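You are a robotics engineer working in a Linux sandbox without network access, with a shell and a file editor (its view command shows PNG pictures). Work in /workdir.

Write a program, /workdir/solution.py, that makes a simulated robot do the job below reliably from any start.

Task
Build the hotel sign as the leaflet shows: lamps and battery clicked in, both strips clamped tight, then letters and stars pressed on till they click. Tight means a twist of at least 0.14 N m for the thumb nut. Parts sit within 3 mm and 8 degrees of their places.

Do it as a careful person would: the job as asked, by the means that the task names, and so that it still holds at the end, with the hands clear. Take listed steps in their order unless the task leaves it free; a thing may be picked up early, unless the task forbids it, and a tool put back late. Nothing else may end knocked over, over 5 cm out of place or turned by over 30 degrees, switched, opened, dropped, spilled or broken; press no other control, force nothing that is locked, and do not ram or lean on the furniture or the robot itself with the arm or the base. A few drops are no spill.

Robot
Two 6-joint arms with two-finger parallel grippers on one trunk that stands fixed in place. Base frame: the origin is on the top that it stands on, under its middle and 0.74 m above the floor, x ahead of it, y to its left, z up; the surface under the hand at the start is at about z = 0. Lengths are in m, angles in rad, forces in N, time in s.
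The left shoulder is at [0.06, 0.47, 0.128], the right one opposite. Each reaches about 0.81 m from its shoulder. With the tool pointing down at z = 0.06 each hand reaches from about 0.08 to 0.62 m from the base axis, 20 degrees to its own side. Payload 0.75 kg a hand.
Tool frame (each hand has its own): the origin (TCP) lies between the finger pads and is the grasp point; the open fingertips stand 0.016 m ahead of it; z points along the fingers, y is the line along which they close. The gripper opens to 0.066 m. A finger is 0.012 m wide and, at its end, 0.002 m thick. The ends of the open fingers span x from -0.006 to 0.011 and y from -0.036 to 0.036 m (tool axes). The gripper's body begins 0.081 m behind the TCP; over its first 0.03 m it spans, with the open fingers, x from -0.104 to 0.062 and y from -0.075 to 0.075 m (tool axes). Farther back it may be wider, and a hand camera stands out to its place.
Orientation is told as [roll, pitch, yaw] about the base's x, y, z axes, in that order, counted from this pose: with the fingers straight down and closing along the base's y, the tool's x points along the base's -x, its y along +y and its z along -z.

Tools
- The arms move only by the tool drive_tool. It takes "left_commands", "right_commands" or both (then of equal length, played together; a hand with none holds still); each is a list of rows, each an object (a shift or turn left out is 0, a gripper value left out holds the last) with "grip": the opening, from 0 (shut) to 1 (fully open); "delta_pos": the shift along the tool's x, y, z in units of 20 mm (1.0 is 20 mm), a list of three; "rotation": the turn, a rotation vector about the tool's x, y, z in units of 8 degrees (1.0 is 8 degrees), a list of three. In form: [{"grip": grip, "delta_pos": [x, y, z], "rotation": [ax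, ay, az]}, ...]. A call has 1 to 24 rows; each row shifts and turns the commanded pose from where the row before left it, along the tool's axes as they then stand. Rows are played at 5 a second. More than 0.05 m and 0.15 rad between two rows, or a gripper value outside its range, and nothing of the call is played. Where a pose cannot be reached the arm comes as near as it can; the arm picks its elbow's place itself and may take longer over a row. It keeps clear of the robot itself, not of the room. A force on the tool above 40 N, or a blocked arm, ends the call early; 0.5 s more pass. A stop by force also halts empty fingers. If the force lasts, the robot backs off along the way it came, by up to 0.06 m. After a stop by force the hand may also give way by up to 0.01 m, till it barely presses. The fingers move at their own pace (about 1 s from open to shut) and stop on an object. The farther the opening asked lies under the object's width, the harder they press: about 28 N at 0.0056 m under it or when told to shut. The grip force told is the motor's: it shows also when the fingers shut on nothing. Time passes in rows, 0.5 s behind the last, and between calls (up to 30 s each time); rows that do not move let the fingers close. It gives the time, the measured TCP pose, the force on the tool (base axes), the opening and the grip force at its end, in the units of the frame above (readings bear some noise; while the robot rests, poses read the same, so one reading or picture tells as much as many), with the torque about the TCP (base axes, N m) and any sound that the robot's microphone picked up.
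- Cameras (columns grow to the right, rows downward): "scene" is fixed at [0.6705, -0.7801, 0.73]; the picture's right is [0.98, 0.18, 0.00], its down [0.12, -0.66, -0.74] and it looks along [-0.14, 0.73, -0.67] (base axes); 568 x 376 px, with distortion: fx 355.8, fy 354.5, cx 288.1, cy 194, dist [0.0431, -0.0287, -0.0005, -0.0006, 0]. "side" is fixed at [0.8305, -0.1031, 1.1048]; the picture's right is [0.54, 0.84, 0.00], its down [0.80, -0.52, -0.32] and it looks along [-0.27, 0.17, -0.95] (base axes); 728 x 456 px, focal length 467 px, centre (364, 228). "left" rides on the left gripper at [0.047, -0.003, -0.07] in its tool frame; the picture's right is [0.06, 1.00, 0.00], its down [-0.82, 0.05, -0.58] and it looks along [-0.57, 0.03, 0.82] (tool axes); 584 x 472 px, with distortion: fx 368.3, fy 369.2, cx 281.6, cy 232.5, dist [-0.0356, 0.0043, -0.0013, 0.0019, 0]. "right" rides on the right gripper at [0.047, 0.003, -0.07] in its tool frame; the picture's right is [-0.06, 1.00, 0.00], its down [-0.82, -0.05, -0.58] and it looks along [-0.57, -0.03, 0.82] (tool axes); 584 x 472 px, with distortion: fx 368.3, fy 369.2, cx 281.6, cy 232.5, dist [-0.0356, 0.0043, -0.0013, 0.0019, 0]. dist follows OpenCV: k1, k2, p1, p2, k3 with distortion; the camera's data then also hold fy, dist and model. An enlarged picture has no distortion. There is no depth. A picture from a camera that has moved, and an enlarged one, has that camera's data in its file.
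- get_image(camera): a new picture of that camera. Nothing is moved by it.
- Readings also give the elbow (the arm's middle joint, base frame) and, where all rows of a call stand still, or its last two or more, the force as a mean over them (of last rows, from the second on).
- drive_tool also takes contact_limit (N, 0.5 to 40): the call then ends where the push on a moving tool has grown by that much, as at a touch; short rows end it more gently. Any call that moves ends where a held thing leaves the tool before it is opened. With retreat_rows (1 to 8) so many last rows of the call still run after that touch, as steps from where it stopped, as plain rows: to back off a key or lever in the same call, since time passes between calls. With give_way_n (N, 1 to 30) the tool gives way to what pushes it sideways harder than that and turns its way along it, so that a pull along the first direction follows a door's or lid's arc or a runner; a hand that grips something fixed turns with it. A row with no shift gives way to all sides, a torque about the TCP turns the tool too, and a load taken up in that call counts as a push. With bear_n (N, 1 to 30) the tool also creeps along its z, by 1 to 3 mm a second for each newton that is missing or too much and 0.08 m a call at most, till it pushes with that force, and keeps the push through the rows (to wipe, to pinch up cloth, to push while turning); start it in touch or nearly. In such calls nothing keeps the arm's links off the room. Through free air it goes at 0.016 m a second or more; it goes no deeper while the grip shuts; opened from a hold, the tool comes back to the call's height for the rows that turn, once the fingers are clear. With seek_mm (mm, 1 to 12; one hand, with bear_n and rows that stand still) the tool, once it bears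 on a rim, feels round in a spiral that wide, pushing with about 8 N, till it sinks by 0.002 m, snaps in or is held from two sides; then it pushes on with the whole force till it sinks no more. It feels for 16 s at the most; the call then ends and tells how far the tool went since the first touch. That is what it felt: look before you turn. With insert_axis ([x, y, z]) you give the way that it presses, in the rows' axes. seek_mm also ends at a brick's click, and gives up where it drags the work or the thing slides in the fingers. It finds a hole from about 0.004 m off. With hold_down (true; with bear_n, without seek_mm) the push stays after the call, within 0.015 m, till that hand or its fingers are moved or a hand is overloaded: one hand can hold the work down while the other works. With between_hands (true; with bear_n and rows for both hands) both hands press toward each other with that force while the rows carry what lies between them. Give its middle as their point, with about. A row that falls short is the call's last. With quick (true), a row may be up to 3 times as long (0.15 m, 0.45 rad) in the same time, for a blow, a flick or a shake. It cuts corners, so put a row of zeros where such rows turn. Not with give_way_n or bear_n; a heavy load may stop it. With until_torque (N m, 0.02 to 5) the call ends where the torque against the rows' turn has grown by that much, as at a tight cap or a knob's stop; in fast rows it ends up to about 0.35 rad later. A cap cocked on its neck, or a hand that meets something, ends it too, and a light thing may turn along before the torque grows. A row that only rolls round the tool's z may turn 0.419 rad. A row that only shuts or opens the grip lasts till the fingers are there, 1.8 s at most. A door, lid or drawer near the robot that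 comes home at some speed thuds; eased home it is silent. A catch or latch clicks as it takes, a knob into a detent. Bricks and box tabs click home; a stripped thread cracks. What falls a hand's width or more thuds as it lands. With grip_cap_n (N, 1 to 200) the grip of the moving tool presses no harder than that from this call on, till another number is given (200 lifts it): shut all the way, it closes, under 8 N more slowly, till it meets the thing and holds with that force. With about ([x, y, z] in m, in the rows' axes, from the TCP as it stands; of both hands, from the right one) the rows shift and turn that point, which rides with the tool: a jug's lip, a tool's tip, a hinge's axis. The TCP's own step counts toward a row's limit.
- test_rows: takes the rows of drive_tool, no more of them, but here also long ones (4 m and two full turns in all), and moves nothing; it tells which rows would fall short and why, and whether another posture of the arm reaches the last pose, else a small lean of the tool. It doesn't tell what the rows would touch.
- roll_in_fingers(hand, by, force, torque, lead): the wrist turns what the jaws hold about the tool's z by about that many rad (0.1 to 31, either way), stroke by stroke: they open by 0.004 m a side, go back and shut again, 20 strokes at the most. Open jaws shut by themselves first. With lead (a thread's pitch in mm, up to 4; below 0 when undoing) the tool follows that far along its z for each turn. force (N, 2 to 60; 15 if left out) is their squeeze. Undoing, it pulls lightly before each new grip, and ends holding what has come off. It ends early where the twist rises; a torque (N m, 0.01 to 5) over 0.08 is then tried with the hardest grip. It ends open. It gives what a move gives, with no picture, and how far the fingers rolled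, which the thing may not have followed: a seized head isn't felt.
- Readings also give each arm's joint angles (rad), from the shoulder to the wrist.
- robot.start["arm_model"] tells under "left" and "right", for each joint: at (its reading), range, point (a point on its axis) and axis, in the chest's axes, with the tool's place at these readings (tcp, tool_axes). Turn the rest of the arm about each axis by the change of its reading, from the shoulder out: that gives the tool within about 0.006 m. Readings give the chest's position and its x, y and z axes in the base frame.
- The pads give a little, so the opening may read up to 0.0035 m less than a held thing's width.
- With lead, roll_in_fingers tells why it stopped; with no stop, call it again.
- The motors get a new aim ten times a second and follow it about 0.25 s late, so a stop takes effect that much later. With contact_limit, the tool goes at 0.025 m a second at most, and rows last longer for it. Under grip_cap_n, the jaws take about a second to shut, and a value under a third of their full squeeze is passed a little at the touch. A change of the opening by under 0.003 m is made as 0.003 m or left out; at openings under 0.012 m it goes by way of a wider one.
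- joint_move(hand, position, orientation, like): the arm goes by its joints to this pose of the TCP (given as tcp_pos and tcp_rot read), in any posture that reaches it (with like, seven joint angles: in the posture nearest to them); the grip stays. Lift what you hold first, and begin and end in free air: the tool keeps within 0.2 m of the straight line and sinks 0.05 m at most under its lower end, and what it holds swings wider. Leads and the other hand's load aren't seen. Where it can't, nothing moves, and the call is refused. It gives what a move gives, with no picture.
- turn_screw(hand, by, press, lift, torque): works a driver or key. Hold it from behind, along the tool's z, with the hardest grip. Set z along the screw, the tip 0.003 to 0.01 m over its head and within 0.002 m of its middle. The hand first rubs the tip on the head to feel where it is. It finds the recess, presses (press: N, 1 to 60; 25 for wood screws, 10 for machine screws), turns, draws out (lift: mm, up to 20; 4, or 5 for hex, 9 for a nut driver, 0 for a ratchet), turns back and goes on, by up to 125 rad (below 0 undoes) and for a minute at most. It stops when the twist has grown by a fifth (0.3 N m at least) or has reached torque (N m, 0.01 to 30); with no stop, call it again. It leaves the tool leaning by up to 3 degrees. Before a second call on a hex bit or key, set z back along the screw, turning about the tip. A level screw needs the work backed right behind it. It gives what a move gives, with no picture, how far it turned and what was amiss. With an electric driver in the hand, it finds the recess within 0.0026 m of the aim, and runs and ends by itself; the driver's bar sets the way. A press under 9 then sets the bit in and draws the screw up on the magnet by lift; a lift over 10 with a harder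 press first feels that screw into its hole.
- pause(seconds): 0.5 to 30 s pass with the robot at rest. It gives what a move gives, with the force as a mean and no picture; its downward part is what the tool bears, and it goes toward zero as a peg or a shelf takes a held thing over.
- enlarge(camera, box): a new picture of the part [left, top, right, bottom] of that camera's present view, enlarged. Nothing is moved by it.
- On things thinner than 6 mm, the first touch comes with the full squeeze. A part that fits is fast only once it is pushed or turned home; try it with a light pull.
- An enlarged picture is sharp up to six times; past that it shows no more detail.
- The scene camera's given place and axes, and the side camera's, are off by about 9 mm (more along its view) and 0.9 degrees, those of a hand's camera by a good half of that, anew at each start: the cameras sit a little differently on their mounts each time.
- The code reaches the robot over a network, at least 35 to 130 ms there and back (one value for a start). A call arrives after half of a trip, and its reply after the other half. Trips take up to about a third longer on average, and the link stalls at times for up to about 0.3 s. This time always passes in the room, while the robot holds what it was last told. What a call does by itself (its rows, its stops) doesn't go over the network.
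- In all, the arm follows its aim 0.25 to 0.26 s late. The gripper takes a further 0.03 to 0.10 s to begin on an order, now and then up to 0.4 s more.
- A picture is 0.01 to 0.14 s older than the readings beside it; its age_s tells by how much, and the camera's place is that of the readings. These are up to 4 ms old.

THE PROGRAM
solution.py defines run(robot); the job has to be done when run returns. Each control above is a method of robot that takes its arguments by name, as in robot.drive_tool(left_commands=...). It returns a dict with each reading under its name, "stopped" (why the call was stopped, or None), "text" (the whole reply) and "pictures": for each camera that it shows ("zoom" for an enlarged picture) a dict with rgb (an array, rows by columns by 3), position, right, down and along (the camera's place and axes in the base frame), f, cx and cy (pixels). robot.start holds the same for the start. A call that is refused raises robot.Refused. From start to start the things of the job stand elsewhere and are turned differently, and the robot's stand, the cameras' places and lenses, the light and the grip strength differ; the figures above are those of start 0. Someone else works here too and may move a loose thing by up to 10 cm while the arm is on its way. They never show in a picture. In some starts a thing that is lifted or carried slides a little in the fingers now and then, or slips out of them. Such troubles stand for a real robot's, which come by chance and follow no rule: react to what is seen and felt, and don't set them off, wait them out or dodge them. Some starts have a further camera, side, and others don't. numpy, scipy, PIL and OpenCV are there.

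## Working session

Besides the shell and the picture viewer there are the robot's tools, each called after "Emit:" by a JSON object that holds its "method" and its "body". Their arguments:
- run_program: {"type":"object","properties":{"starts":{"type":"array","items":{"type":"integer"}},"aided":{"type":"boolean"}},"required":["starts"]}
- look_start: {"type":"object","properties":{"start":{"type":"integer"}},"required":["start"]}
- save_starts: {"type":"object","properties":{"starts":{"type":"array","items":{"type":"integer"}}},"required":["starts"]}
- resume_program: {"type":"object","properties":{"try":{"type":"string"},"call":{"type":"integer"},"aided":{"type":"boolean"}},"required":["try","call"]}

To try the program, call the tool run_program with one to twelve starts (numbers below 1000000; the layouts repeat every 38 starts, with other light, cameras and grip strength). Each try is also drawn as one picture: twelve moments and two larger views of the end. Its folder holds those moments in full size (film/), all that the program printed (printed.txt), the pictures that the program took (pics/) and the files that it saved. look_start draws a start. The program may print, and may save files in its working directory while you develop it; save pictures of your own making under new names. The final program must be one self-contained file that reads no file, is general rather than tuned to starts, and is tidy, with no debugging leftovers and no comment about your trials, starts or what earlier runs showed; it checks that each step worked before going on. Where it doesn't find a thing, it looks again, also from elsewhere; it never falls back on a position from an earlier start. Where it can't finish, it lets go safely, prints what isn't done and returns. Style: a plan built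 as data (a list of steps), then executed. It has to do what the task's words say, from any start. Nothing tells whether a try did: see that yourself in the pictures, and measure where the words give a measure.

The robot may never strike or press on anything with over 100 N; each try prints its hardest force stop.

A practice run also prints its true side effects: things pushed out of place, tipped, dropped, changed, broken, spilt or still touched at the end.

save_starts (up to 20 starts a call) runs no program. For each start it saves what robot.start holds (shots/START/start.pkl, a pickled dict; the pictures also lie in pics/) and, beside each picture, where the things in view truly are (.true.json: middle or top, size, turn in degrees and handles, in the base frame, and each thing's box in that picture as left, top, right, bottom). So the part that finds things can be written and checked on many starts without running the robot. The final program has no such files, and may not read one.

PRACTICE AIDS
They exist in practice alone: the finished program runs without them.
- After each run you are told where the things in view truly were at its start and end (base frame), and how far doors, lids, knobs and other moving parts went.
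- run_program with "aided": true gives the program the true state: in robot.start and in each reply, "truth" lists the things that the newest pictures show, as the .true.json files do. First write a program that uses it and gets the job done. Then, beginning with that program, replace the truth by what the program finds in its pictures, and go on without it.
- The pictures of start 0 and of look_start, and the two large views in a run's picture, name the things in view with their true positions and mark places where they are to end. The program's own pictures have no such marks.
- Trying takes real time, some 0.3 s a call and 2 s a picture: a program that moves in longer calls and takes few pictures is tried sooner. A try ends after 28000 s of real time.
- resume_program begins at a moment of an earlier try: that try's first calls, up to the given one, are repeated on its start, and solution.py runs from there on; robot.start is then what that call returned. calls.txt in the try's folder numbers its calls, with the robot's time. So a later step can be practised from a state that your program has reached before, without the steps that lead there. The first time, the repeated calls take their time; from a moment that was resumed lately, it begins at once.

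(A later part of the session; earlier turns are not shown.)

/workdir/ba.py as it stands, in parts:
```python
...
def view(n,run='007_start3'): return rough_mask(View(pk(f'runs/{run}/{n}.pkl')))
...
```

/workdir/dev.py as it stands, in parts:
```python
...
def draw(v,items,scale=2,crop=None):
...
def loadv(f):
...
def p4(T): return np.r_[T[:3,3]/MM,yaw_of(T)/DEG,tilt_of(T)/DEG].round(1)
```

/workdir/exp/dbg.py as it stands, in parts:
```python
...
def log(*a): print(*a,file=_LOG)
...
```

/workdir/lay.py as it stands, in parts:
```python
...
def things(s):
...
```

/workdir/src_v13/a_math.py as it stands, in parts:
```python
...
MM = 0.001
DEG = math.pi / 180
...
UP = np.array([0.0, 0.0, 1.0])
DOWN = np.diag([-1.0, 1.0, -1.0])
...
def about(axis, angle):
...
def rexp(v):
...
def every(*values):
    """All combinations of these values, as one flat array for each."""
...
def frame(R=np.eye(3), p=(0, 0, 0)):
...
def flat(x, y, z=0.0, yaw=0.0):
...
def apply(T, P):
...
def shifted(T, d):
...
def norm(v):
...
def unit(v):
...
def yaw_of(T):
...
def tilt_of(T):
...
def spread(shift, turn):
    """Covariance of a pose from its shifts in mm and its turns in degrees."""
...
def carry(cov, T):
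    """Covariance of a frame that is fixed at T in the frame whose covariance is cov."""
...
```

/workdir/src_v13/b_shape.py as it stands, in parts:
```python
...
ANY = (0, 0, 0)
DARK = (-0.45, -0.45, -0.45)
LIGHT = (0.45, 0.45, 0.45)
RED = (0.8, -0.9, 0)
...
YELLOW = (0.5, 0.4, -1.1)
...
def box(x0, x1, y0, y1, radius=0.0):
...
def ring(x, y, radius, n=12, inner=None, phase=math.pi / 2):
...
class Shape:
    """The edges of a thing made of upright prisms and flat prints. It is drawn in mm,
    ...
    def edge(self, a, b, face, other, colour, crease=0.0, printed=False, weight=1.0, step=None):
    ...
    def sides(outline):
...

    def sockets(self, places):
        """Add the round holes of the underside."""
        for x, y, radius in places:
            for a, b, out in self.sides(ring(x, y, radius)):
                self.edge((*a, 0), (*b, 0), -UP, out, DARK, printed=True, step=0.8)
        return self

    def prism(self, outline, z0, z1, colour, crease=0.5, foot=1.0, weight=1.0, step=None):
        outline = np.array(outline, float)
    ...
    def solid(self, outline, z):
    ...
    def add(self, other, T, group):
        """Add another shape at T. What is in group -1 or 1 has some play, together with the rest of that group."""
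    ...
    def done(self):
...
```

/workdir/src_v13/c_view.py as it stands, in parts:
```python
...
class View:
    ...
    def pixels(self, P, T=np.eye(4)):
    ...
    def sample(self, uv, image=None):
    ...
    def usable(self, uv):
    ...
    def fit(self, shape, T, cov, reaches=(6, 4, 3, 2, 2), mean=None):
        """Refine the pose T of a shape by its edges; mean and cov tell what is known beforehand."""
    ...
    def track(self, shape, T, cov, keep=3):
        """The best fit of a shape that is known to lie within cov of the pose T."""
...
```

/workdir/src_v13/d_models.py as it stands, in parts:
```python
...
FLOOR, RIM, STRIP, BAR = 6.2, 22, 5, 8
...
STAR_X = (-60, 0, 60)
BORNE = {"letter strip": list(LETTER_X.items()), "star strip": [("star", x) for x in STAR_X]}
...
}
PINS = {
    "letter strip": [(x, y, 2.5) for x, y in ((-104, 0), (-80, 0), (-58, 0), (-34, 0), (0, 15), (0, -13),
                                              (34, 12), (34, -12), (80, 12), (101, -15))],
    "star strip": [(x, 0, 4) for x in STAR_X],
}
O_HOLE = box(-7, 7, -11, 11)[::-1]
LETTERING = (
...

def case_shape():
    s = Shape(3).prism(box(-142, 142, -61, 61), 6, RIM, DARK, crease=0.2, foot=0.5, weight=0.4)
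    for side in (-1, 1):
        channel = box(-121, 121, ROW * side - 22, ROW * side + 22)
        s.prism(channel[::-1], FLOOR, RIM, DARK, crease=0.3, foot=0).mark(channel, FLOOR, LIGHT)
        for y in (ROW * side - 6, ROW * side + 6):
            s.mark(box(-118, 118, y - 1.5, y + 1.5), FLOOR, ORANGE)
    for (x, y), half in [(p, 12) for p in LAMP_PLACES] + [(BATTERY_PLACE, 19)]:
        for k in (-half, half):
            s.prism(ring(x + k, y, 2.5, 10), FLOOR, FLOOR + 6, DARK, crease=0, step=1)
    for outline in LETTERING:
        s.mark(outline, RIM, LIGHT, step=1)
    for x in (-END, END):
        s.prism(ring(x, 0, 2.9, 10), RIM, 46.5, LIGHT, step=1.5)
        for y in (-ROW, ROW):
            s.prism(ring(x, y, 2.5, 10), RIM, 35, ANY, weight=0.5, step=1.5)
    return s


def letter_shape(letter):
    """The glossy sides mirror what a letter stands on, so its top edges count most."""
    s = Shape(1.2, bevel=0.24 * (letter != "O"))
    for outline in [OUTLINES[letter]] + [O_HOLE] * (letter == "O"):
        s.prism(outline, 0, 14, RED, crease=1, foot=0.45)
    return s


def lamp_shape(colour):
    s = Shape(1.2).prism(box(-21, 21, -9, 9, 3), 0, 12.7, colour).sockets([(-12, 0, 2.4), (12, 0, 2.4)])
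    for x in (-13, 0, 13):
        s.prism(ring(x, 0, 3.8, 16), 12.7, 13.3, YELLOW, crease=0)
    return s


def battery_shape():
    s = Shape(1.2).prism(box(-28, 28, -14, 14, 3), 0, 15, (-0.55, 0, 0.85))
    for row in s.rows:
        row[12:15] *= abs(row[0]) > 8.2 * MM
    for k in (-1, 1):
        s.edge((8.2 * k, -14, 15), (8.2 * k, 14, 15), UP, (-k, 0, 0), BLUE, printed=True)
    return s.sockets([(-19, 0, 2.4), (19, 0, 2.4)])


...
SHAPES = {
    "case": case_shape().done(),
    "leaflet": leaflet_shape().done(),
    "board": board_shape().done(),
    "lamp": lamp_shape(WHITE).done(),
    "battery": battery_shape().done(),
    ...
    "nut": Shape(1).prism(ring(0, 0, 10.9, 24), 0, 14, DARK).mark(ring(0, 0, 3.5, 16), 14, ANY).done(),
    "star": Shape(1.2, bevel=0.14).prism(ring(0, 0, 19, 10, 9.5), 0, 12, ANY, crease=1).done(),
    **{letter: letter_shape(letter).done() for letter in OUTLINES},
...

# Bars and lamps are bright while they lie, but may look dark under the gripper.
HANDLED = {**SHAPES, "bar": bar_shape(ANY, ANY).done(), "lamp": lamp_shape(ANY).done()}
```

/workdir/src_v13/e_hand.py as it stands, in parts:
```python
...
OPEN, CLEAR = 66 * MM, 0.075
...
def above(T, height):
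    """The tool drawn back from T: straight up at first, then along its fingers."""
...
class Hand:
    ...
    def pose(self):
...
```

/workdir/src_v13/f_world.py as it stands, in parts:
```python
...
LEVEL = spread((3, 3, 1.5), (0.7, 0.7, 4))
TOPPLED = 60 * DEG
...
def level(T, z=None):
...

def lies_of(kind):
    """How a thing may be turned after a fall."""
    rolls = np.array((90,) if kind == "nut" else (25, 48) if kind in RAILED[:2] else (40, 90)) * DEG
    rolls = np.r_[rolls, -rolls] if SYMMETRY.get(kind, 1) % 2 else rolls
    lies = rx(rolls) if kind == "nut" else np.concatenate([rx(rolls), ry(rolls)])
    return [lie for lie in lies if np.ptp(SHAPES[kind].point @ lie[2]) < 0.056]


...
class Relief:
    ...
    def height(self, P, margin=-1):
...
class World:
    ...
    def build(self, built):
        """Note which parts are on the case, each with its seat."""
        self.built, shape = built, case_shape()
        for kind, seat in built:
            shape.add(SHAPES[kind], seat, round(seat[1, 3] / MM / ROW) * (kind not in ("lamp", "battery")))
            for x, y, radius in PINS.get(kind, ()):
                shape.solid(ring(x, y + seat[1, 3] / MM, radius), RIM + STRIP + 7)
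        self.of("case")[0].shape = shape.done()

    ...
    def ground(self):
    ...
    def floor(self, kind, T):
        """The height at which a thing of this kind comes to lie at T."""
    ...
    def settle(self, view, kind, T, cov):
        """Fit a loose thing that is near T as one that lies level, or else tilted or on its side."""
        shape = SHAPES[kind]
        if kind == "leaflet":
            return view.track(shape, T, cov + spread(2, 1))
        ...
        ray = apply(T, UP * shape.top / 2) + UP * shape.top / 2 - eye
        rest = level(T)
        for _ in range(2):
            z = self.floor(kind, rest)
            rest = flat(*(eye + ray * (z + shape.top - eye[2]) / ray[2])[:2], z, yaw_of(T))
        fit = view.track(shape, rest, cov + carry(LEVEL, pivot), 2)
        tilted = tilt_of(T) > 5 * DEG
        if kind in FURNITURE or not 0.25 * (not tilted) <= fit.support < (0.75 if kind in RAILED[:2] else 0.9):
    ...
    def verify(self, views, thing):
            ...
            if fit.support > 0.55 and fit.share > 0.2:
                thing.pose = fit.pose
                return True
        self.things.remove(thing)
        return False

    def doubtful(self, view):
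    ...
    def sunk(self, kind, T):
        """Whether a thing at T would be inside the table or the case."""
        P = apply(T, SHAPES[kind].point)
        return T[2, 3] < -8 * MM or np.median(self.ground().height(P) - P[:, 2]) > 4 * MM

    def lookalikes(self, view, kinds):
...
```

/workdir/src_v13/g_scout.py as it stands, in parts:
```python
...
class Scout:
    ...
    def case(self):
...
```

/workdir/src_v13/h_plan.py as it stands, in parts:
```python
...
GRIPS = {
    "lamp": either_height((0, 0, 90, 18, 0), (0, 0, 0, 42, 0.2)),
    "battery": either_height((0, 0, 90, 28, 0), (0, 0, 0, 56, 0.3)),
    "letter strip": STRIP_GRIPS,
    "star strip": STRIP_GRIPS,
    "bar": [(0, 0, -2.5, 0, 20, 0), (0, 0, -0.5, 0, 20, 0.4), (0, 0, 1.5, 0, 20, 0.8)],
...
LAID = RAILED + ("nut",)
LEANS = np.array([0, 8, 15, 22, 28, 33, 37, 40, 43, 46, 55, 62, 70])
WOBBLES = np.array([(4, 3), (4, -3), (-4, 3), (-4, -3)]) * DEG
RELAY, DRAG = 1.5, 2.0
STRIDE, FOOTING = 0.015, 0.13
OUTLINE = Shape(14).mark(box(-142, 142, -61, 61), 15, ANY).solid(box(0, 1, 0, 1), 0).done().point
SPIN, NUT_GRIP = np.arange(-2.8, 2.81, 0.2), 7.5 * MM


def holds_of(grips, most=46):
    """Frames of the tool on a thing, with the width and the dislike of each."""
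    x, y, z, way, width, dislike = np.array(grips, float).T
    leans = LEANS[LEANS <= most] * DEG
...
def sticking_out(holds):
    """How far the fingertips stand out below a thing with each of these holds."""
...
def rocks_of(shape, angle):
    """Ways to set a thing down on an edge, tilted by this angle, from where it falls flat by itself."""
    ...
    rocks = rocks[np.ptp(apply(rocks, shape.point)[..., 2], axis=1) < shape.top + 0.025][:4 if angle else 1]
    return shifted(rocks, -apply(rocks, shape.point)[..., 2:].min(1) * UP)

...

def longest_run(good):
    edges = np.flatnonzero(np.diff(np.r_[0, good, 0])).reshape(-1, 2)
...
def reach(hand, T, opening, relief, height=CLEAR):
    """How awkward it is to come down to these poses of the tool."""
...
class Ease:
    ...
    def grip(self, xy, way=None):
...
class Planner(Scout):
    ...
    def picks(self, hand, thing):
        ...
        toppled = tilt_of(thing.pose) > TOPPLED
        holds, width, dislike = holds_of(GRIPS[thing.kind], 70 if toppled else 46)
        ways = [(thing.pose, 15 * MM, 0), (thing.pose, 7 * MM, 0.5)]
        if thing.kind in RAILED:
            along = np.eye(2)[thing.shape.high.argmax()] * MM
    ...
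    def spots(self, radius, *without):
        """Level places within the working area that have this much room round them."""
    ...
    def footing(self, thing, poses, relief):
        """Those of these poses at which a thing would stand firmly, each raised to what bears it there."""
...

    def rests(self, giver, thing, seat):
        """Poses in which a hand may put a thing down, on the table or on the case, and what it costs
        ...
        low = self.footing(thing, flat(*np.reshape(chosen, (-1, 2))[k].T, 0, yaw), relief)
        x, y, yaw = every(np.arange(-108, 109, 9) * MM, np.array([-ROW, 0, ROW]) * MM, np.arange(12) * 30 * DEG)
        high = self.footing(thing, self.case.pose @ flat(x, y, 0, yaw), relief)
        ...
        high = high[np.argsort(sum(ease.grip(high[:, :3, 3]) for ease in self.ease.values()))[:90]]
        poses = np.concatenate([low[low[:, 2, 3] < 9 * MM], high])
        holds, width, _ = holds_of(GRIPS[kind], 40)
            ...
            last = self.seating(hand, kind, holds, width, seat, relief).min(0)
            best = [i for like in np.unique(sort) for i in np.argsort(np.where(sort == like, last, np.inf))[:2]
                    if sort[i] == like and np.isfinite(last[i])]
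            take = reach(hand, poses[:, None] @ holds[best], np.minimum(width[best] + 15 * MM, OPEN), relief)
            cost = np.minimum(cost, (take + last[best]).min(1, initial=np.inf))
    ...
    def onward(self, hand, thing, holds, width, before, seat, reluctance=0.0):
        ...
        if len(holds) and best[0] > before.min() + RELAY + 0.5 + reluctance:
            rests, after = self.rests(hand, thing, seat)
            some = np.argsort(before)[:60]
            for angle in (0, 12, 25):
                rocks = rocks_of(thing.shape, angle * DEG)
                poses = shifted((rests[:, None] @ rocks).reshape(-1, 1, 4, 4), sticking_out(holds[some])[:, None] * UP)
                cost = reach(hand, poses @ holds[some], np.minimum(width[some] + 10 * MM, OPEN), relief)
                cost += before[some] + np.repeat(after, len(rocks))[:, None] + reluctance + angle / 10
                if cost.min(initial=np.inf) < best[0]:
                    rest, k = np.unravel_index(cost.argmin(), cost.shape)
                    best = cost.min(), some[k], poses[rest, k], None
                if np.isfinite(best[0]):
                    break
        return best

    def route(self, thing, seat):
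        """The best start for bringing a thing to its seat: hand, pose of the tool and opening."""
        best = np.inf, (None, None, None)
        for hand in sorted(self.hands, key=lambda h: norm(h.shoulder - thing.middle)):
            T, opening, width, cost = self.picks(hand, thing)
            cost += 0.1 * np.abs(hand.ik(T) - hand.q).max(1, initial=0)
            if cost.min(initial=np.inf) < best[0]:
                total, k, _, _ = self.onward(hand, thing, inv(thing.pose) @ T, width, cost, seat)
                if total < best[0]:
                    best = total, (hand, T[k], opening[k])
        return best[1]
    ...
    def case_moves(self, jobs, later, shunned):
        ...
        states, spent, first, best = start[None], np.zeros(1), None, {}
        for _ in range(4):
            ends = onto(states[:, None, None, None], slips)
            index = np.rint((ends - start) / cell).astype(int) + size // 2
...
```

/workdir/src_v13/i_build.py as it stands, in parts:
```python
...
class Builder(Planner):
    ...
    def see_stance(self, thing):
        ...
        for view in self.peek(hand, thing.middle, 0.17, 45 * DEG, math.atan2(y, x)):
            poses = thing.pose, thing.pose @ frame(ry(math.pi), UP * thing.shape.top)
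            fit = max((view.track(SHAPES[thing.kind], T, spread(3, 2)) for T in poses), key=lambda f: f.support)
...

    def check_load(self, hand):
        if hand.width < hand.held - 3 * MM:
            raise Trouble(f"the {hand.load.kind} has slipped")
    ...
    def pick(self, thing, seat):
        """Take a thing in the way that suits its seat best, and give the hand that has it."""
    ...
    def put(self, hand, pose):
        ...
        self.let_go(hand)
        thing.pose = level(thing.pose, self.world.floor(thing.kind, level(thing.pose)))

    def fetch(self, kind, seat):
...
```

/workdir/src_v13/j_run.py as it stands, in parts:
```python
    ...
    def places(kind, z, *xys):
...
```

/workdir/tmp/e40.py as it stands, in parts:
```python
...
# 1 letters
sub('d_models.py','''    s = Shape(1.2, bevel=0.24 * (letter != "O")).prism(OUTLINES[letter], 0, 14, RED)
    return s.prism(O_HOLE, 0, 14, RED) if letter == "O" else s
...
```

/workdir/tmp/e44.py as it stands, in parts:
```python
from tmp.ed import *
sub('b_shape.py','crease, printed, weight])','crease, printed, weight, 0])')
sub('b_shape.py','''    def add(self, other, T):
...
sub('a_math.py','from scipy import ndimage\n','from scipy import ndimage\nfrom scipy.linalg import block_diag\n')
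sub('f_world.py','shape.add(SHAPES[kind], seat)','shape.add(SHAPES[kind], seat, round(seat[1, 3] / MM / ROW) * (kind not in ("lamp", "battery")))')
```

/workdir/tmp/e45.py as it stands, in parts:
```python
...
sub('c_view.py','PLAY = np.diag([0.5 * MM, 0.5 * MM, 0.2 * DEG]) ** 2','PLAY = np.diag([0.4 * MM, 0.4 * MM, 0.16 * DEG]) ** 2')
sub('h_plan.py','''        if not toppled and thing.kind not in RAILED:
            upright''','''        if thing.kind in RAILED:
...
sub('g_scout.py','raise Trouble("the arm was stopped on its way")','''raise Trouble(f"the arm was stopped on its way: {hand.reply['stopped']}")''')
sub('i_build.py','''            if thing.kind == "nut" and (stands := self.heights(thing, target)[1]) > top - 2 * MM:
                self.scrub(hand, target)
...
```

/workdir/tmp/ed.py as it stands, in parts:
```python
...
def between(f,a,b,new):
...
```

View /workdir/tmp/o.png

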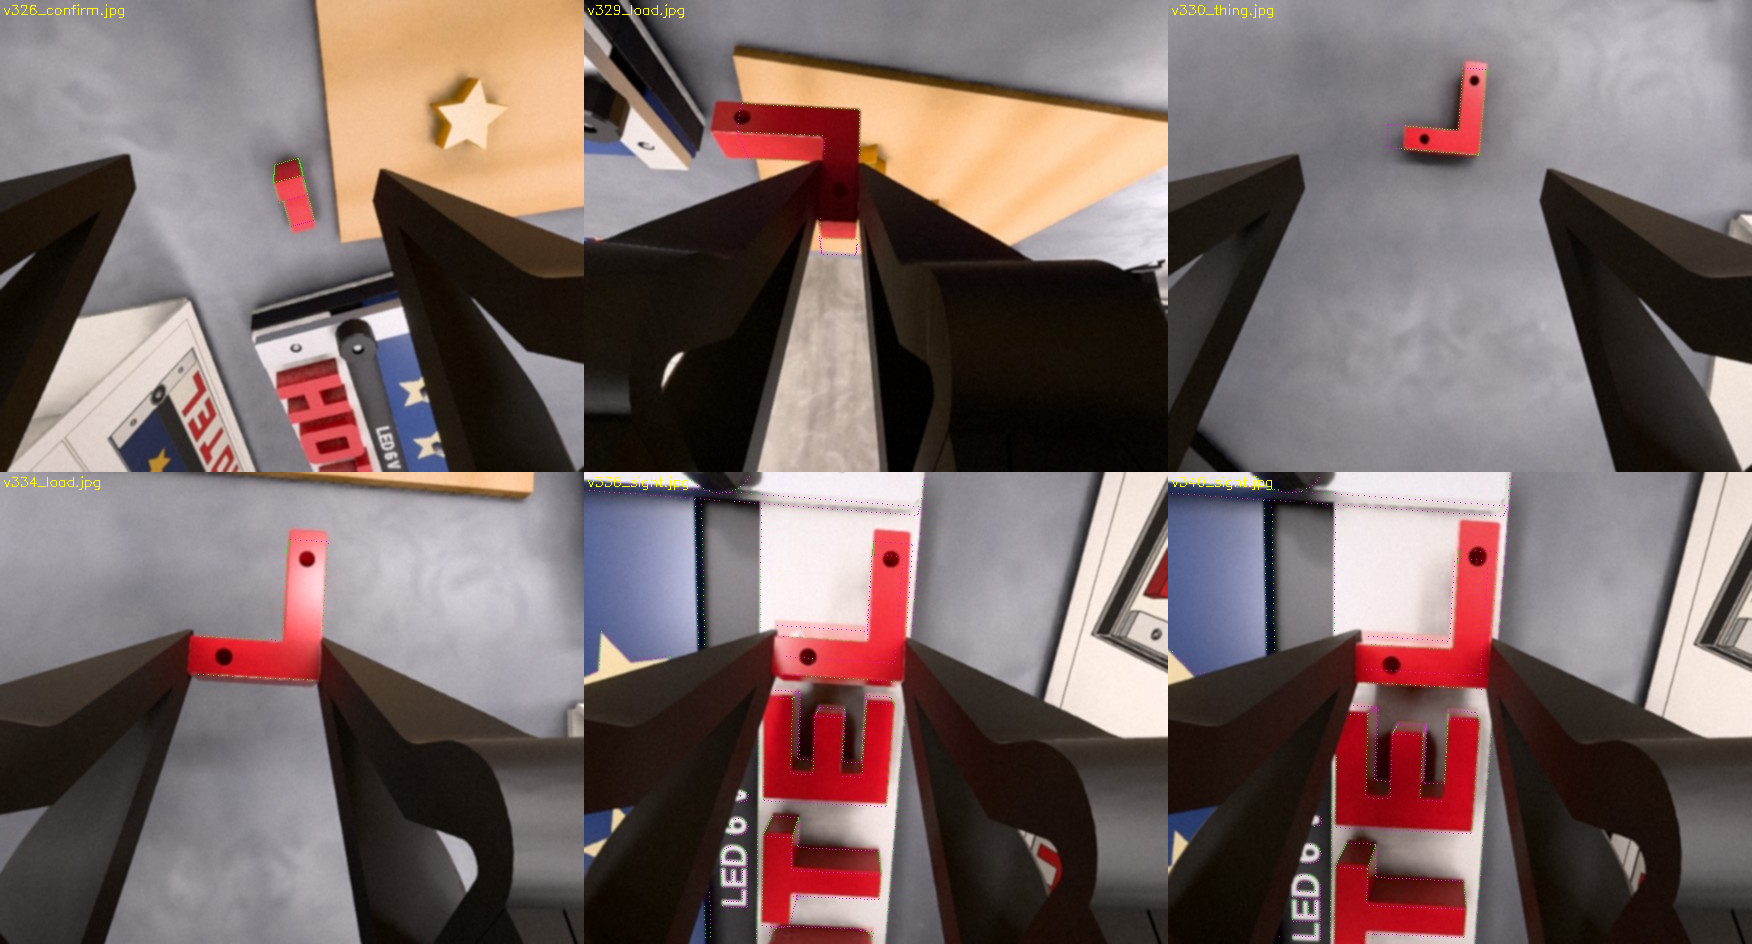

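```bash
cd /workdir && export PYTHONPATH=$PYTHONPATH:. && cat > tmp/e46.py <<'EOF'
from tmp.ed import *
# sockets and flips
sub('d_models.py','''PINS = {
    "letter strip": [(x, y, 2.5) for x, y in ((-104, 0), (-80, 0), (-58, 0), (-34, 0), (0, 15), (0, -13),
                                              (34, 12), (34, -12), (80, 12), (101, -15))],
    "star strip": [(x, 0, 4) for x in STAR_X],
}
''','''SOCKETS = {
    **dict.fromkeys(("lamp", "H", "O"), ((-12, 0), (12, 0))), "battery": ((-19, 0), (19, 0)), "star": ((0, 0),),
    "T": ((0, 15), (0, -13)), "E": ((-12, 12), (-12, -12)), "L": ((-12, 12), (9, -15)),
}
''')
sub('b_shape.py','''    def sockets(self, places):
        """Add the round holes of the underside."""
        for x, y, radius in places:
            for a, b, out in self.sides(ring(x, y, radius)):
                self.edge((*a, 0), (*b, 0), -UP, out, DARK, printed=True, step=0.8)
        return self

''','')
sub('d_models.py','''def case_shape():''','''def socketed(s, kind):
    """Add to a shape the holes in the underside of a part."""
    for x, y in SOCKETS[kind]:
        for a, b, out in s.sides(ring(x, y, 4.3, 5) if kind == "star" else ring(x, y, 2.4)):
            s.edge((*a, 0), (*b, 0), -UP, out, DARK, printed=True, step=0.8)
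    return s


def case_shape():''')
sub('d_models.py','''        s.prism(outline, 0, 14, RED, crease=1, foot=0.45)
    return s''','''        s.prism(outline, 0, 14, RED, crease=1, foot=0.45)
    return socketed(s, letter)''')
sub('d_models.py','''0, 12.7, colour).sockets([(-12, 0, 2.4), (12, 0, 2.4)])''','''0, 12.7, colour)''')
sub('d_models.py','''12.7, 13.3, YELLOW, crease=0)
    return s''','''12.7, 13.3, YELLOW, crease=0)
    return socketed(s, "lamp")''')
sub('d_models.py','''return s.sockets([(-19, 0, 2.4), (19, 0, 2.4)])''','''return socketed(s, "battery")''')
sub('d_models.py','''Shape(1.2, bevel=0.14).prism(ring(0, 0, 19, 10, 9.5), 0, 12, ANY, crease=1).done(),''','''socketed(Shape(1.2, bevel=0.14).prism(ring(0, 0, 19, 10, 9.5), 0, 12, ANY, crease=1), "star").done(),''')
sub('d_models.py','''
# Bars and lamps are bright''','''HOLES = {kind: socketed(Shape(1).solid(box(0, 1, 0, 1), 0), kind).done() for kind in SOCKETS}

# How each of the small parts is turned upside down with its outline staying the same, or nearly.
FLIPS = {kind: flat(*shift, SHAPES[kind].top, yaw) @ frame(ry(math.pi)) for kind in (*SOCKETS, "nut")
         for shift, yaw in [{"E": ((0, 0), math.pi), "L": ((3 * MM, -3 * MM), -math.pi / 2)}.get(kind, ((0, 0), 0))]}

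# Bars and lamps are bright''')
sub('f_world.py','''            for x, y, radius in PINS.get(kind, ()):
                shape.solid(ring(x, y + seat[1, 3] / MM, radius), RIM + STRIP + 7)
''','''            for part, x in BORNE.get(kind, ()):
                for pin in np.add(SOCKETS[part], (x, seat[1, 3] / MM)):
                    shape.solid(ring(*pin, 4 if part == "star" else 2.5), RIM + STRIP + 7)
''')
sub('f_world.py','''    return [lie for lie in lies if np.ptp(SHAPES[kind].point @ lie[2]) < 0.056]
''','''    return [lie for lie in lies if np.ptp(SHAPES[kind].point @ lie[2]) < 0.056] + [DOWN] * (kind in SOCKETS)
''')
sub('f_world.py','''                thing.pose = fit.pose
                return True
        self.things.remove(thing)
        return False
''','''                thing.pose = self.facing(view, thing.kind, fit.pose)
                return True
        self.things.remove(thing)
        return False

    @staticmethod
    def facing(view, kind, T):
        """The pose T or the same turned upside down, as the sockets that show or don't show tell."""
        rising = T[:3, 2] @ unit(view.camera[:3, 3] - T[:3, 3])
        if kind not in SOCKETS or abs(rising) < 0.45:
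            return T
        turned = view.track(SHAPES[kind], T @ FLIPS[kind], spread(1.5, 2), 2).pose
        under, over = (turned, T) if rising > 0 else (T, turned)
        holes = view.fit(HOLES[kind], under, spread(0.5, 0.5), (3, 2))
        return T if holes.share < 0.45 else under if holes.support > 0.55 else over

    def drop(self, thing):
        """Note that a thing that was let go has fallen onto the face that was nearest to level."""
        R = thing.pose[:3, :3]
        axis = np.abs(R[2]).argmax()
        for _ in range(2):
            R = rexp(np.cross(R[:, axis] * np.sign(R[2, axis]), UP)) @ R
        T = grounded(thing.shape, frame(R, thing.middle - R[:, 2] * thing.shape.top / 2))
        thing.pose = above(T, self.floor(thing.kind, T))
''')
sub('f_world.py','''def lies_of(kind):''','''def grounded(shape, T):
    """Poses of a shape, raised or lowered till its lowest point is at height 0."""
    return shifted(T, -apply(T, shape.point)[..., 2:].min(-2) * UP)


def lies_of(kind):''')
sub('f_world.py','''        thing.pose = above(T, self.floor(thing.kind, T))''','''        thing.pose = shifted(T, UP * self.floor(thing.kind, T))''')
sub('f_world.py','''        """Whether a thing at T would be inside the table or the case."""
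        P = apply(T, SHAPES[kind].point)
        return T[2, 3] < -8 * MM or np.median(self.ground().height(P) - P[:, 2]) > 4 * MM
''','''        """Whether a thing at T would be inside the table, the case or a part that is built in."""
        shape = SHAPES[kind]
        P = apply(T, shape.point - 2 * MM * (shape.face + shape.other))
        return T[2, 3] < -8 * MM or np.mean(self.ground().height(P) - P[:, 2] > 4 * MM) > 0.4
''')
# planner
sub('h_plan.py','46, 55, 62, 70])','46, 55, 62, 70, 80, 90])')
sub('h_plan.py','''    return shifted(rocks, -apply(rocks, shape.point)[..., 2:].min(1) * UP)''','''    return grounded(shape, rocks)''')
sub('h_plan.py','''        holds, width, dislike = holds_of(GRIPS[thing.kind], 70 if toppled else 46)
        ways = [(thing.pose, 15 * MM, 0), (thing.pose, 7 * MM, 0.5)]
''','''        holds, width, dislike = holds_of(GRIPS[thing.kind], 90 if toppled else 46)
        ways = [(thing.pose, 15 * MM, 0), (thing.pose, 7 * MM, 0.5)]
        if toppled and thing.kind in FLIPS:
            ways += [(pose @ FLIPS[thing.kind], *rest) for pose, *rest in ways]
''')
between('h_plan.py','    def rests(self, giver','        x, y, yaw = every(np.arange(-108','''    def clearings(self, giver, thing, relief):
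        """Level poses on the table or a board where a hand may put a thing down."""
        (places, tight), chosen = self.spots(min(norm(thing.shape.high), 0.032), thing), []
        for taker, count in zip(self.hands, (7, 12)):
            for k in np.argsort(self.ease[giver].grip(places) + self.ease[taker].grip(places) + tight):
                if len(chosen) < count and all(norm(places[k, :2] - c) > 0.03 for c in chosen):
                    chosen.append(places[k, :2])
        k, yaw = every(np.arange(len(chosen)), np.arange(18) * 20 * DEG)
        poses = self.footing(thing, flat(*np.reshape(chosen, (-1, 2))[k].T, 0, yaw), relief)
        return poses[poses[:, 2, 3] < 9 * MM]

    def halfway(self, giver, thing):
        """Poses on its side, or upside down, for a thing that can't be righted in one go, and what
        it costs to go on from each: that takes a grip that leans far over."""
        shape, flip, relief = thing.shape, FLIPS[thing.kind], self.world.relief(thing)
        places, (holds, width, _) = self.clearings(giver, thing, relief), holds_of(GRIPS[thing.kind], 55)
        stances = [(frame(turn(k * 90 * DEG)), [(frame(turn(k * roll * DEG)), extra) for roll, extra in RIGHTING])
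                   for turn in (rx, ry) for k in (-1, 1)] + [(flip, [(flip, 6)])]
        poses, costs = [], []
        for stance, releases in stances:
            stance = grounded(shape, stance)
            T = stance @ (flip if releases[0][0] is flip else np.eye(4)) @ holds
            steep = (np.abs(holds[:, 2, 0]) > 0.66) & (T[:, 2, 2] < -0.66)
            T, opening = places[:, None] @ T[steep], np.minimum(width[steep] + 15 * MM, OPEN)
            cost = np.min([reach(hand, T, opening, relief).min(1, initial=np.inf) for hand in self.hands], 0)
            P = apply(stance, shape.point)
            foot = P[P[:, 2] < MM, :2] - P[:, :2].mean(0)
            cost += 3 * (min(foot.max(0).min(), -foot.min(0).max()) < 2 * MM)
            best = np.argsort(cost)[:60]
            for release, extra in releases:
                poses.append(places[best] @ grounded(shape, release))
                costs.append(cost[best] + extra)
        return np.concatenate(poses), np.concatenate(costs)

    def rests(self, giver, thing, seat):
        """Poses in which a hand may put a thing down, on the table or on the case, and what it costs
        to go on from each to the seat."""
        kind, relief = thing.kind, self.world.relief(thing)
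''')
sub('h_plan.py','poses = np.concatenate([low[low[:, 2, 3] < 9 * MM], high])','poses = np.concatenate([self.clearings(giver, thing, relief), high])')
sub('h_plan.py','''RELAY, DRAG = 1.5, 2.0''','''RIGHTING = ((90, 0), (100, 1))
RELAY, DRAG = 1.5, 2.0''')
between('h_plan.py','''            rests, after = self.rests(hand, thing, seat)
''','''        return best

    def route''','''            rests, after = self.rests(hand, thing, seat)
            some = np.argsort(before)[:60]
            toppled = tilt_of(thing.pose) > TOPPLED and thing.kind in FLIPS
            if toppled:
                some = cheapest(before, holds[:, 2, 2].round(1), 5)

            def weigh(poses, after):
                poses = shifted(poses.reshape(-1, 1, 4, 4), sticking_out(holds[some])[:, None] * UP)
                cost = reach(hand, poses @ holds[some], np.minimum(width[some] + 10 * MM, OPEN), relief)
                cost += before[some] + after[:, None] + reluctance
                if cost.min(initial=np.inf) >= best[0]:
                    return best
                rest, k = np.unravel_index(cost.argmin(), cost.shape)
                return cost.min(), some[k], poses[rest, k], None

            for angle in (0, 12, 25):
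                rocks = rocks_of(thing.shape, angle * DEG)
                best = weigh(rests[:, None] @ rocks, np.repeat(after, len(rocks)) + angle / 10)
                if np.isfinite(best[0]):
                    return best
            if toppled:
                poses, after = self.halfway(hand, thing)
                best = weigh(poses, after + 10 * RELAY)
''')
sub('h_plan.py','''def longest_run(good):''','''def cheapest(cost, sort, count):
    """The indices of so many of the lowest finite costs of each sort."""
    order = [i for i in np.argsort(cost) if np.isfinite(cost[i])]
    return [i for like in np.unique(sort) for i in [k for k in order if sort[k] == like][:count]]


def longest_run(good):''')
sub('h_plan.py','''            best = [i for like in np.unique(sort) for i in np.argsort(np.where(sort == like, last, np.inf))[:2]
                    if sort[i] == like and np.isfinite(last[i])]
''','''            best = cheapest(last, sort, 2)
''')
# builder
between('i_build.py','''            poses = thing.pose, thing.pose @ frame(ry(math.pi)''','''
    def check_load''','''            fit = view.track(SHAPES[thing.kind], thing.pose, spread(3, 2))
            thing.pose = self.world.facing(view, thing.kind, fit.pose)
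''')
sub('i_build.py','''        thing.pose = level(thing.pose, self.world.floor(thing.kind, level(thing.pose)))
''','''        self.world.drop(thing)
''')
sub('i_build.py','''        for _ in range(4):
            hand = self.pick(''','''        for _ in range(7 if tilt_of(thing.pose) > TOPPLED else 4):
            hand = self.pick(''')
EOF
python3 tmp/e46.py; python3 - <<'EOF'
from dev import *
for k in ('E','L','H'): print(k,apply(FLIPS[k],np.array([(-17,-20,0),(17,-20,0),(-17,20,14)])*MM)*1000)
EOF
```

```text
E [[-17.  20.  14.]
 [ 17.  20.  14.]
 [-17. -20.   0.]]
L [[-17. -20.  14.]
 [-17.  14.  14.]
 [ 23. -20.   0.]]
H [[ 17. -20.  14.]
 [-17. -20.  14.]
 [ 17.  20.   0.]]
```

```bash
cd /workdir && export PYTHONPATH=$PYTHONPATH:. && cat > tmp/e47.py <<'EOF'
from tmp.ed import *
between('h_plan.py','''        stances = [(frame(turn(k * 90''','''    def rests(''','''        poses, costs = [], []
        for axis, angle, release, dislike in STANCES:
            stance = grounded(shape, frame(about(axis, angle * DEG)))
            T = stance @ (flip @ holds if angle == 180 else holds)
            steep = (np.abs(holds[:, 2, 0]) > 0.66) & (T[:, 2, 2] < -0.66)
            T, opening = places[:, None] @ T[steep], np.minimum(width[steep] + 15 * MM, OPEN)
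            cost = np.min([reach(hand, T, opening, relief).min(1, initial=np.inf) for hand in self.hands], 0)
            P = apply(stance, shape.point)
            foot = P[P[:, 2] < MM, :2] - P[:, :2].mean(0)
            wobbly = min(foot.max(0).min(), -foot.min(0).max()) < 2 * MM
            best = np.argsort(cost)[:60]
            poses.append(places[best] @ grounded(shape, frame(about(axis, release * DEG))))
            costs.append(cost[best] + dislike + 3 * wobbly)
        return np.concatenate(poses), np.concatenate(costs)

''')
sub('h_plan.py','''RIGHTING = ((90, 0), (100, 1))
''','')
sub('h_plan.py','''SPIN, NUT_GRIP = np.arange(-2.8, 2.81, 0.2), 7.5 * MM
''','''SPIN, NUT_GRIP = np.arange(-2.8, 2.81, 0.2), 7.5 * MM

# How a thing may stand on its way to being righted: the axis, the angle, the angle when let go, the dislike.
STANCES = [(axis, 90 * k, release * k, dislike) for axis in (0, 1) for k in (-1, 1)
           for release, dislike in ((90, 0), (100, 1))] + [(0, 180, 180, 6)]
''')
sub('f_world.py','''        rest = level(T)
        for _ in range(2):
            z = self.floor(kind, rest)
            rest = flat(*(eye + ray * (z + shape.top - eye[2]) / ray[2])[:2], z, yaw_of(T))
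        fit = view.track(shape, rest, cov + carry(LEVEL, pivot), 2)
''','''        flip = FLIPS[kind] if kind in FLIPS and T[2, 2] < -0.85 else np.eye(4)
        rest = level(T @ flip)
        for _ in range(2):
            z = self.floor(kind, rest)
            rest = flat(*(eye + ray * (z + shape.top - eye[2]) / ray[2])[:2], z, yaw_of(rest))
        fit = view.track(shape, rest @ flip, carry(cov + carry(LEVEL, pivot), flip), 2)
''')
sub('d_models.py','''FLIPS = {kind: flat(*shift, SHAPES[kind].top, yaw) @ frame(ry(math.pi)) for kind in (*SOCKETS, "nut")
         for shift, yaw in [{"E": ((0, 0), math.pi), "L": ((3 * MM, -3 * MM), -math.pi / 2)}.get(kind, ((0, 0), 0))]}
''','''FLIPS = {kind: frame(DOWN, UP * SHAPES[kind].top) for kind in (*SOCKETS, "nut")}
FLIPS["E"] = flat(0, 0, 0, math.pi) @ FLIPS["E"]
FLIPS["L"] = flat(3 * MM, -3 * MM, 0, -math.pi / 2) @ FLIPS["L"]
''')
EOF
python3 tmp/e47.py; cat > tmp/t44.py <<'EOF'
from dev import *
import re
def probe(v,kind,T):
    rising=T[:3,2]@unit(v.camera[:3,3]-T[:3,3])
    if abs(rising)<0.45: return None
    turned=v.track(SHAPES[kind],T@FLIPS[kind],spread(1.5,2),2)
    under=turned.pose if rising>0 else T
    h=v.fit(HOLES[kind],under,spread(0.5,0.5),(3,2)); return h.support,h.share,turned.support,rising
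if __name__=='__main__':
  res={}
  for run in sorted(glob.glob('runs/03[0-2]_start*')):
    kind=None
    for l in open(run+'/log.txt'):
        if l.startswith('  route'): kind=l.split('route ')[1].split(' [')[0]
        k=kind if l.startswith('  thing') else l.split()[1] if l.startswith('  confirm') and 'True' in l else None
        if k in SOCKETS:
            n=l.split()[-1]; v,P=loadv(glob.glob(f'{run}/{n}_*.pkl')[0]); r=probe(v,k,P[0])
            if r:
                res.setdefault(k,[]).append(r)
                if r[0]>0.35: print(run,n,k,np.array(r),p4(P[0]),flush=True)
  for k,r in res.items():
    r=np.array(r); print(k,len(r),'holes p50 %.2f p95 %.2f max %.2f'%(*np.percentile(r[:,0],(50,95)),r[:,0].max()),'share<.45: %.2f'%(r[:,1]<0.45).mean())
EOF
time python3 tmp/t44.py
```

```text
runs/030_start33 v026 lamp [0.42 1.   0.74 1.  ] [397.6 236.5   7.7  75.4   1.3]
runs/030_start33 v058 lamp [0.36 1.   0.76 0.99] [376.9 -58.1  -0.2 -79.8   0.9]
runs/030_start33 v070 lamp [0.46 1.   0.73 0.99] [506.4 -59.1  21.9  50.8   0.2]
runs/031_start52 v057 lamp [0.37 1.   0.76 0.96] [357.6 251.4   5.  138.8   0.6]
runs/031_start52 v058 lamp [0.36 1.   0.75 1.  ] [357.8 250.9   6.3 138.7   0.2]
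runs/031_start63 v107 star [0.67 1.   0.62 0.94] [ 480.2 -473.3   15.3  179.9    0.2]
runs/032_start39 v128 star [0.71 1.   0.85 0.98] [ 564.7  -26.4    1.4 -104.     0.2]
runs/032_start39 v327 L [0.79 1.   0.91 0.74] [361.4 199.2  22.1 -85.6  92.3]
runs/032_start39 v328 L [0.64 1.   0.85 0.78] [361.2 199.1  21.7 -85.5  91.8]
runs/032_start39 v331 L [0.48 1.   0.78 0.98] [314.4 291.3   6.4  -1.5   0.9]
runs/032_start39 v333 L [0.61 1.   0.78 1.  ] [315.8 291.3   6.1  -1.2   8.7]
lamp 269 holes p50 0.22 p95 0.32 max 0.46 share<.45: 0.00
battery 60 holes p50 0.00 p95 0.02 max 0.04 share<.45: 0.00
H 63 holes p50 0.00 p95 0.04 max 0.17 share<.45: 0.00
O 79 holes p50 0.00 p95 0.03 max 0.07 share<.45: 0.00
T 75 holes p50 0.00 p95 0.02 max 0.16 share<.45: 0.00
E 76 holes p50 0.00 p95 0.02 max 0.10 share<.45: 0.00
L 109 holes p50 0.05 p95 0.19 max 0.79 share<.45: 0.00
star 240 holes p50 0.00 p95 0.03 max 0.71 share<.45: 0.00
real	0m50.046s
user	1m30.948s
sys	0m1.342s
```

```bash
cd /workdir && export PYTHONPATH=$PYTHONPATH:. && cat > tmp/e48.py <<'EOF'
from tmp.ed import *
sub('d_models.py','''s.edge((*a, 0), (*b, 0), -UP, out, DARK, printed=True, step=0.8)''','''s.edge((*a, 0), (*b, 0), -UP, out, DARK if kind == "battery" else DULL, printed=True, step=0.8)''')
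sub('b_shape.py','''LIGHT = (0.45''','''DULL = (-1.0, 0, 0)
LIGHT = (0.45''')
sub('f_world.py','T @ FLIPS[kind], spread(1.5, 2), 2).pose','T @ FLIPS[kind], spread(3, 5)).pose')
EOF
python3 tmp/e48.py; sed -i 's/spread(1.5,2),2)/spread(3,5))/' tmp/t44.py; cat > tmp/t45.py <<'EOF'
from dev import *
from tmp.t44 import probe
ims=[]
for n in (327,328,330,331,332,333):
    v,P=loadv(glob.glob(f'runs/032_start39/v{n}_*.pkl')[0]); print(n,np.array(probe(v,'L',P[0])))
    T=World.facing(v,'L',P[0]); print('  ',p4(T)); ims.append(draw(v,[(SHAPES['L'],T)],3,(*v.pixels(UP*0.007,T),80)))
cv2.imwrite('tmp/o.png',np.vstack([np.hstack(ims[:3]),np.hstack(ims[3:])]))
EOF
python3 tmp/t45.py
```

```text
327 [0.79 1.   0.92 0.74]
   [ 347.8  195.    18.4 -174.1   87. ]
328 [0.7  1.   0.88 0.78]
   [ 348.2  195.    17.3 -173.9   87. ]
330 [0.68 1.   0.82 0.99]
   [317.9 287.8  13.   26.7 166.8]
331 [0.55 1.   0.82 0.98]
   [318.  287.3  15.7 125.2 173.8]
332 [0.58 1.   0.83 1.  ]
   [317.4 288.   15.  116.8 172.8]
333 [0.69 1.   0.85 1.  ]
   [317.5 287.2  12.5 122.6 175.7]
```

View /workdir/tmp/o.png

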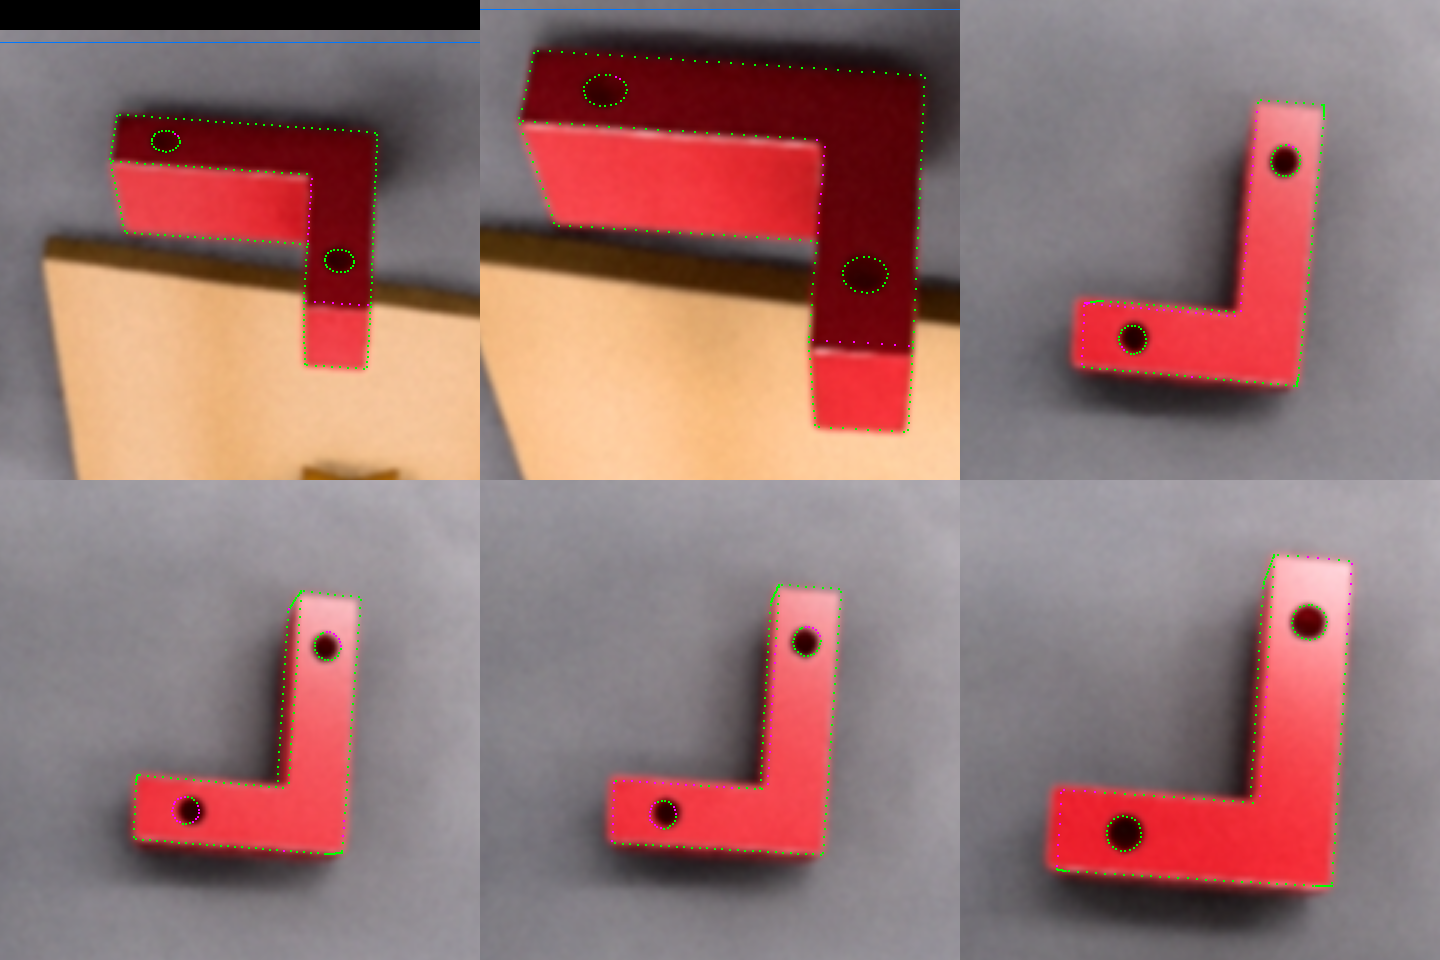

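```bash
cd /workdir && export PYTHONPATH=$PYTHONPATH:. && cat > tmp/e49.py <<'EOF'
from tmp.ed import *
sub('d_models.py','''DARK if kind == "battery" else DULL, printed''','''DARK, printed''')
sub('d_models.py','''ring(x, y, 4.3, 5) if kind == "star" else ring(x, y, 2.4)''','''ring(x, y, 4.3, 5) if kind == "star" else ring(x, y, 2.4)''')
sub('b_shape.py','''DULL = (-1.0, 0, 0)
''','')
sub('d_models.py','''HOLES = {kind: socketed(Shape(1).solid(box(0, 1, 0, 1), 0), kind).done() for kind in SOCKETS}
''','')
sub('f_world.py','''        holes = view.fit(HOLES[kind], under, spread(0.5, 0.5), (3, 2))
        return T if holes.share < 0.45 else under if holes.support > 0.55 else over
''','''        radii = (1.5, 6.5) if kind == "star" else (0.9, 3.8)
        P = np.array([[ring(x, y, radius) for radius in radii] for x, y in SOCKETS[kind]]) * MM
        uv = view.pixels(P @ np.eye(2, 3), under)
        uv = uv[view.usable(uv).all((1, 2))]
        if not len(uv):
            return T
        hole, face = np.median(view.sample(uv).max(-1), -1).T
        return under if (hole < 0.8 * face).all() else over
''')
EOF
python3 tmp/e49.py; cat > tmp/t44.py <<'EOF'
from dev import *
import re
def probe(v,kind,T):
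    rising=T[:3,2]@unit(v.camera[:3,3]-T[:3,3])
    if abs(rising)<0.45: return None
    turned=v.track(SHAPES[kind],T@FLIPS[kind],spread(3,5))
    under=turned.pose if rising>0 else T
    radii = (1.5, 6.5) if kind == "star" else (0.9, 3.8)
    P = np.array([[ring(x, y, radius) for radius in radii] for x, y in SOCKETS[kind]]) * MM
    uv = v.pixels(P @ np.eye(2, 3), under); uv = uv[v.usable(uv).all((1, 2))]
    if not len(uv): return None
    hole, face = np.median(v.sample(uv).max(-1), -1).T
    return (hole/face).max(),(hole/face).min(),len(uv),turned.support,rising
if __name__=='__main__':
  res={}
  for run in sorted(sum((glob.glob(a) for a in sys.argv[1:]),[])):
    kind=None
    for l in open(run+'/log.txt'):
        if l.startswith('  route'): kind=l.split('route ')[1].split(' [')[0]
        k=kind if l.startswith('  thing') else l.split('confirm ')[1].split(' True')[0] if l.startswith('  confirm') and 'True' in l else None
        if k in SOCKETS:
            n=l.split()[-1]; v,P=loadv(glob.glob(f'{run}/{n}_*.pkl')[0]); r=probe(v,k,P[0])
            if r:
                res.setdefault(k,[]).append(r)
                if r[0]<0.92 or r[4]<0: print(run,n,k,np.array(r),p4(P[0]),flush=True)
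  for k,r in res.items():
    r=np.array(r); print(k,len(r),'ratio p50 %.2f p5 %.2f min %.2f'%(*np.percentile(r[:,0],(50,5)),r[:,0].min()),'single min %.2f'%r[:,1].min())
EOF
python3 tmp/t44.py 'runs/03[0-2]_start*' 'runs/02[89]_start*'
```

```text
runs/028_start16 v342 star [0.82 0.82 1.   0.68 0.97] [ 412.7  -52.3   28.1 -170.2    1. ]
runs/029_start22 v350 star [0.87 0.87 1.   0.73 0.95] [490.1 201.9   4.3  18.1   1.6]
runs/031_start59 v356 star [0.86 0.86 1.   0.67 0.93] [ 324.6 -420.8    2.5 -140.5    0.6]
runs/032_start39 v327 L [0.58 0.45 2.   0.91 0.74] [361.4 199.2  22.1 -85.6  92.3]
runs/032_start39 v328 L [0.63 0.54 2.   0.85 0.78] [361.2 199.1  21.7 -85.5  91.8]
runs/032_start39 v330 L [0.23 0.2  2.   0.86 0.99] [315.9 290.6  11.6  -1.   10.7]
runs/032_start39 v331 L [0.3  0.29 2.   0.82 0.98] [314.4 291.3   6.4  -1.5   0.9]
runs/032_start39 v332 L [0.25 0.25 2.   0.83 1.  ] [315.7 292.   11.1  -0.9   9.4]
runs/032_start39 v333 L [0.36 0.15 2.   0.85 1.  ] [315.8 291.3   6.1  -1.2   8.7]
O 135 ratio p50 1.00 p5 1.00 min 0.99 single min 0.98
lamp 400 ratio p50 1.01 p5 1.00 min 0.99 single min 0.98
battery 97 ratio p50 1.00 p5 0.99 min 0.98 single min 0.96
star 368 ratio p50 1.00 p5 0.96 min 0.82 single min 0.82
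H 101 ratio p50 1.00 p5 1.00 min 1.00 single min 0.98
T 126 ratio p50 1.00 p5 1.00 min 0.99 single min 0.93
E 111 ratio p50 1.00 p5 1.00 min 0.99 single min 0.98
L 157 ratio p50 1.01 p5 1.00 min 0.23 single min 0.15
```

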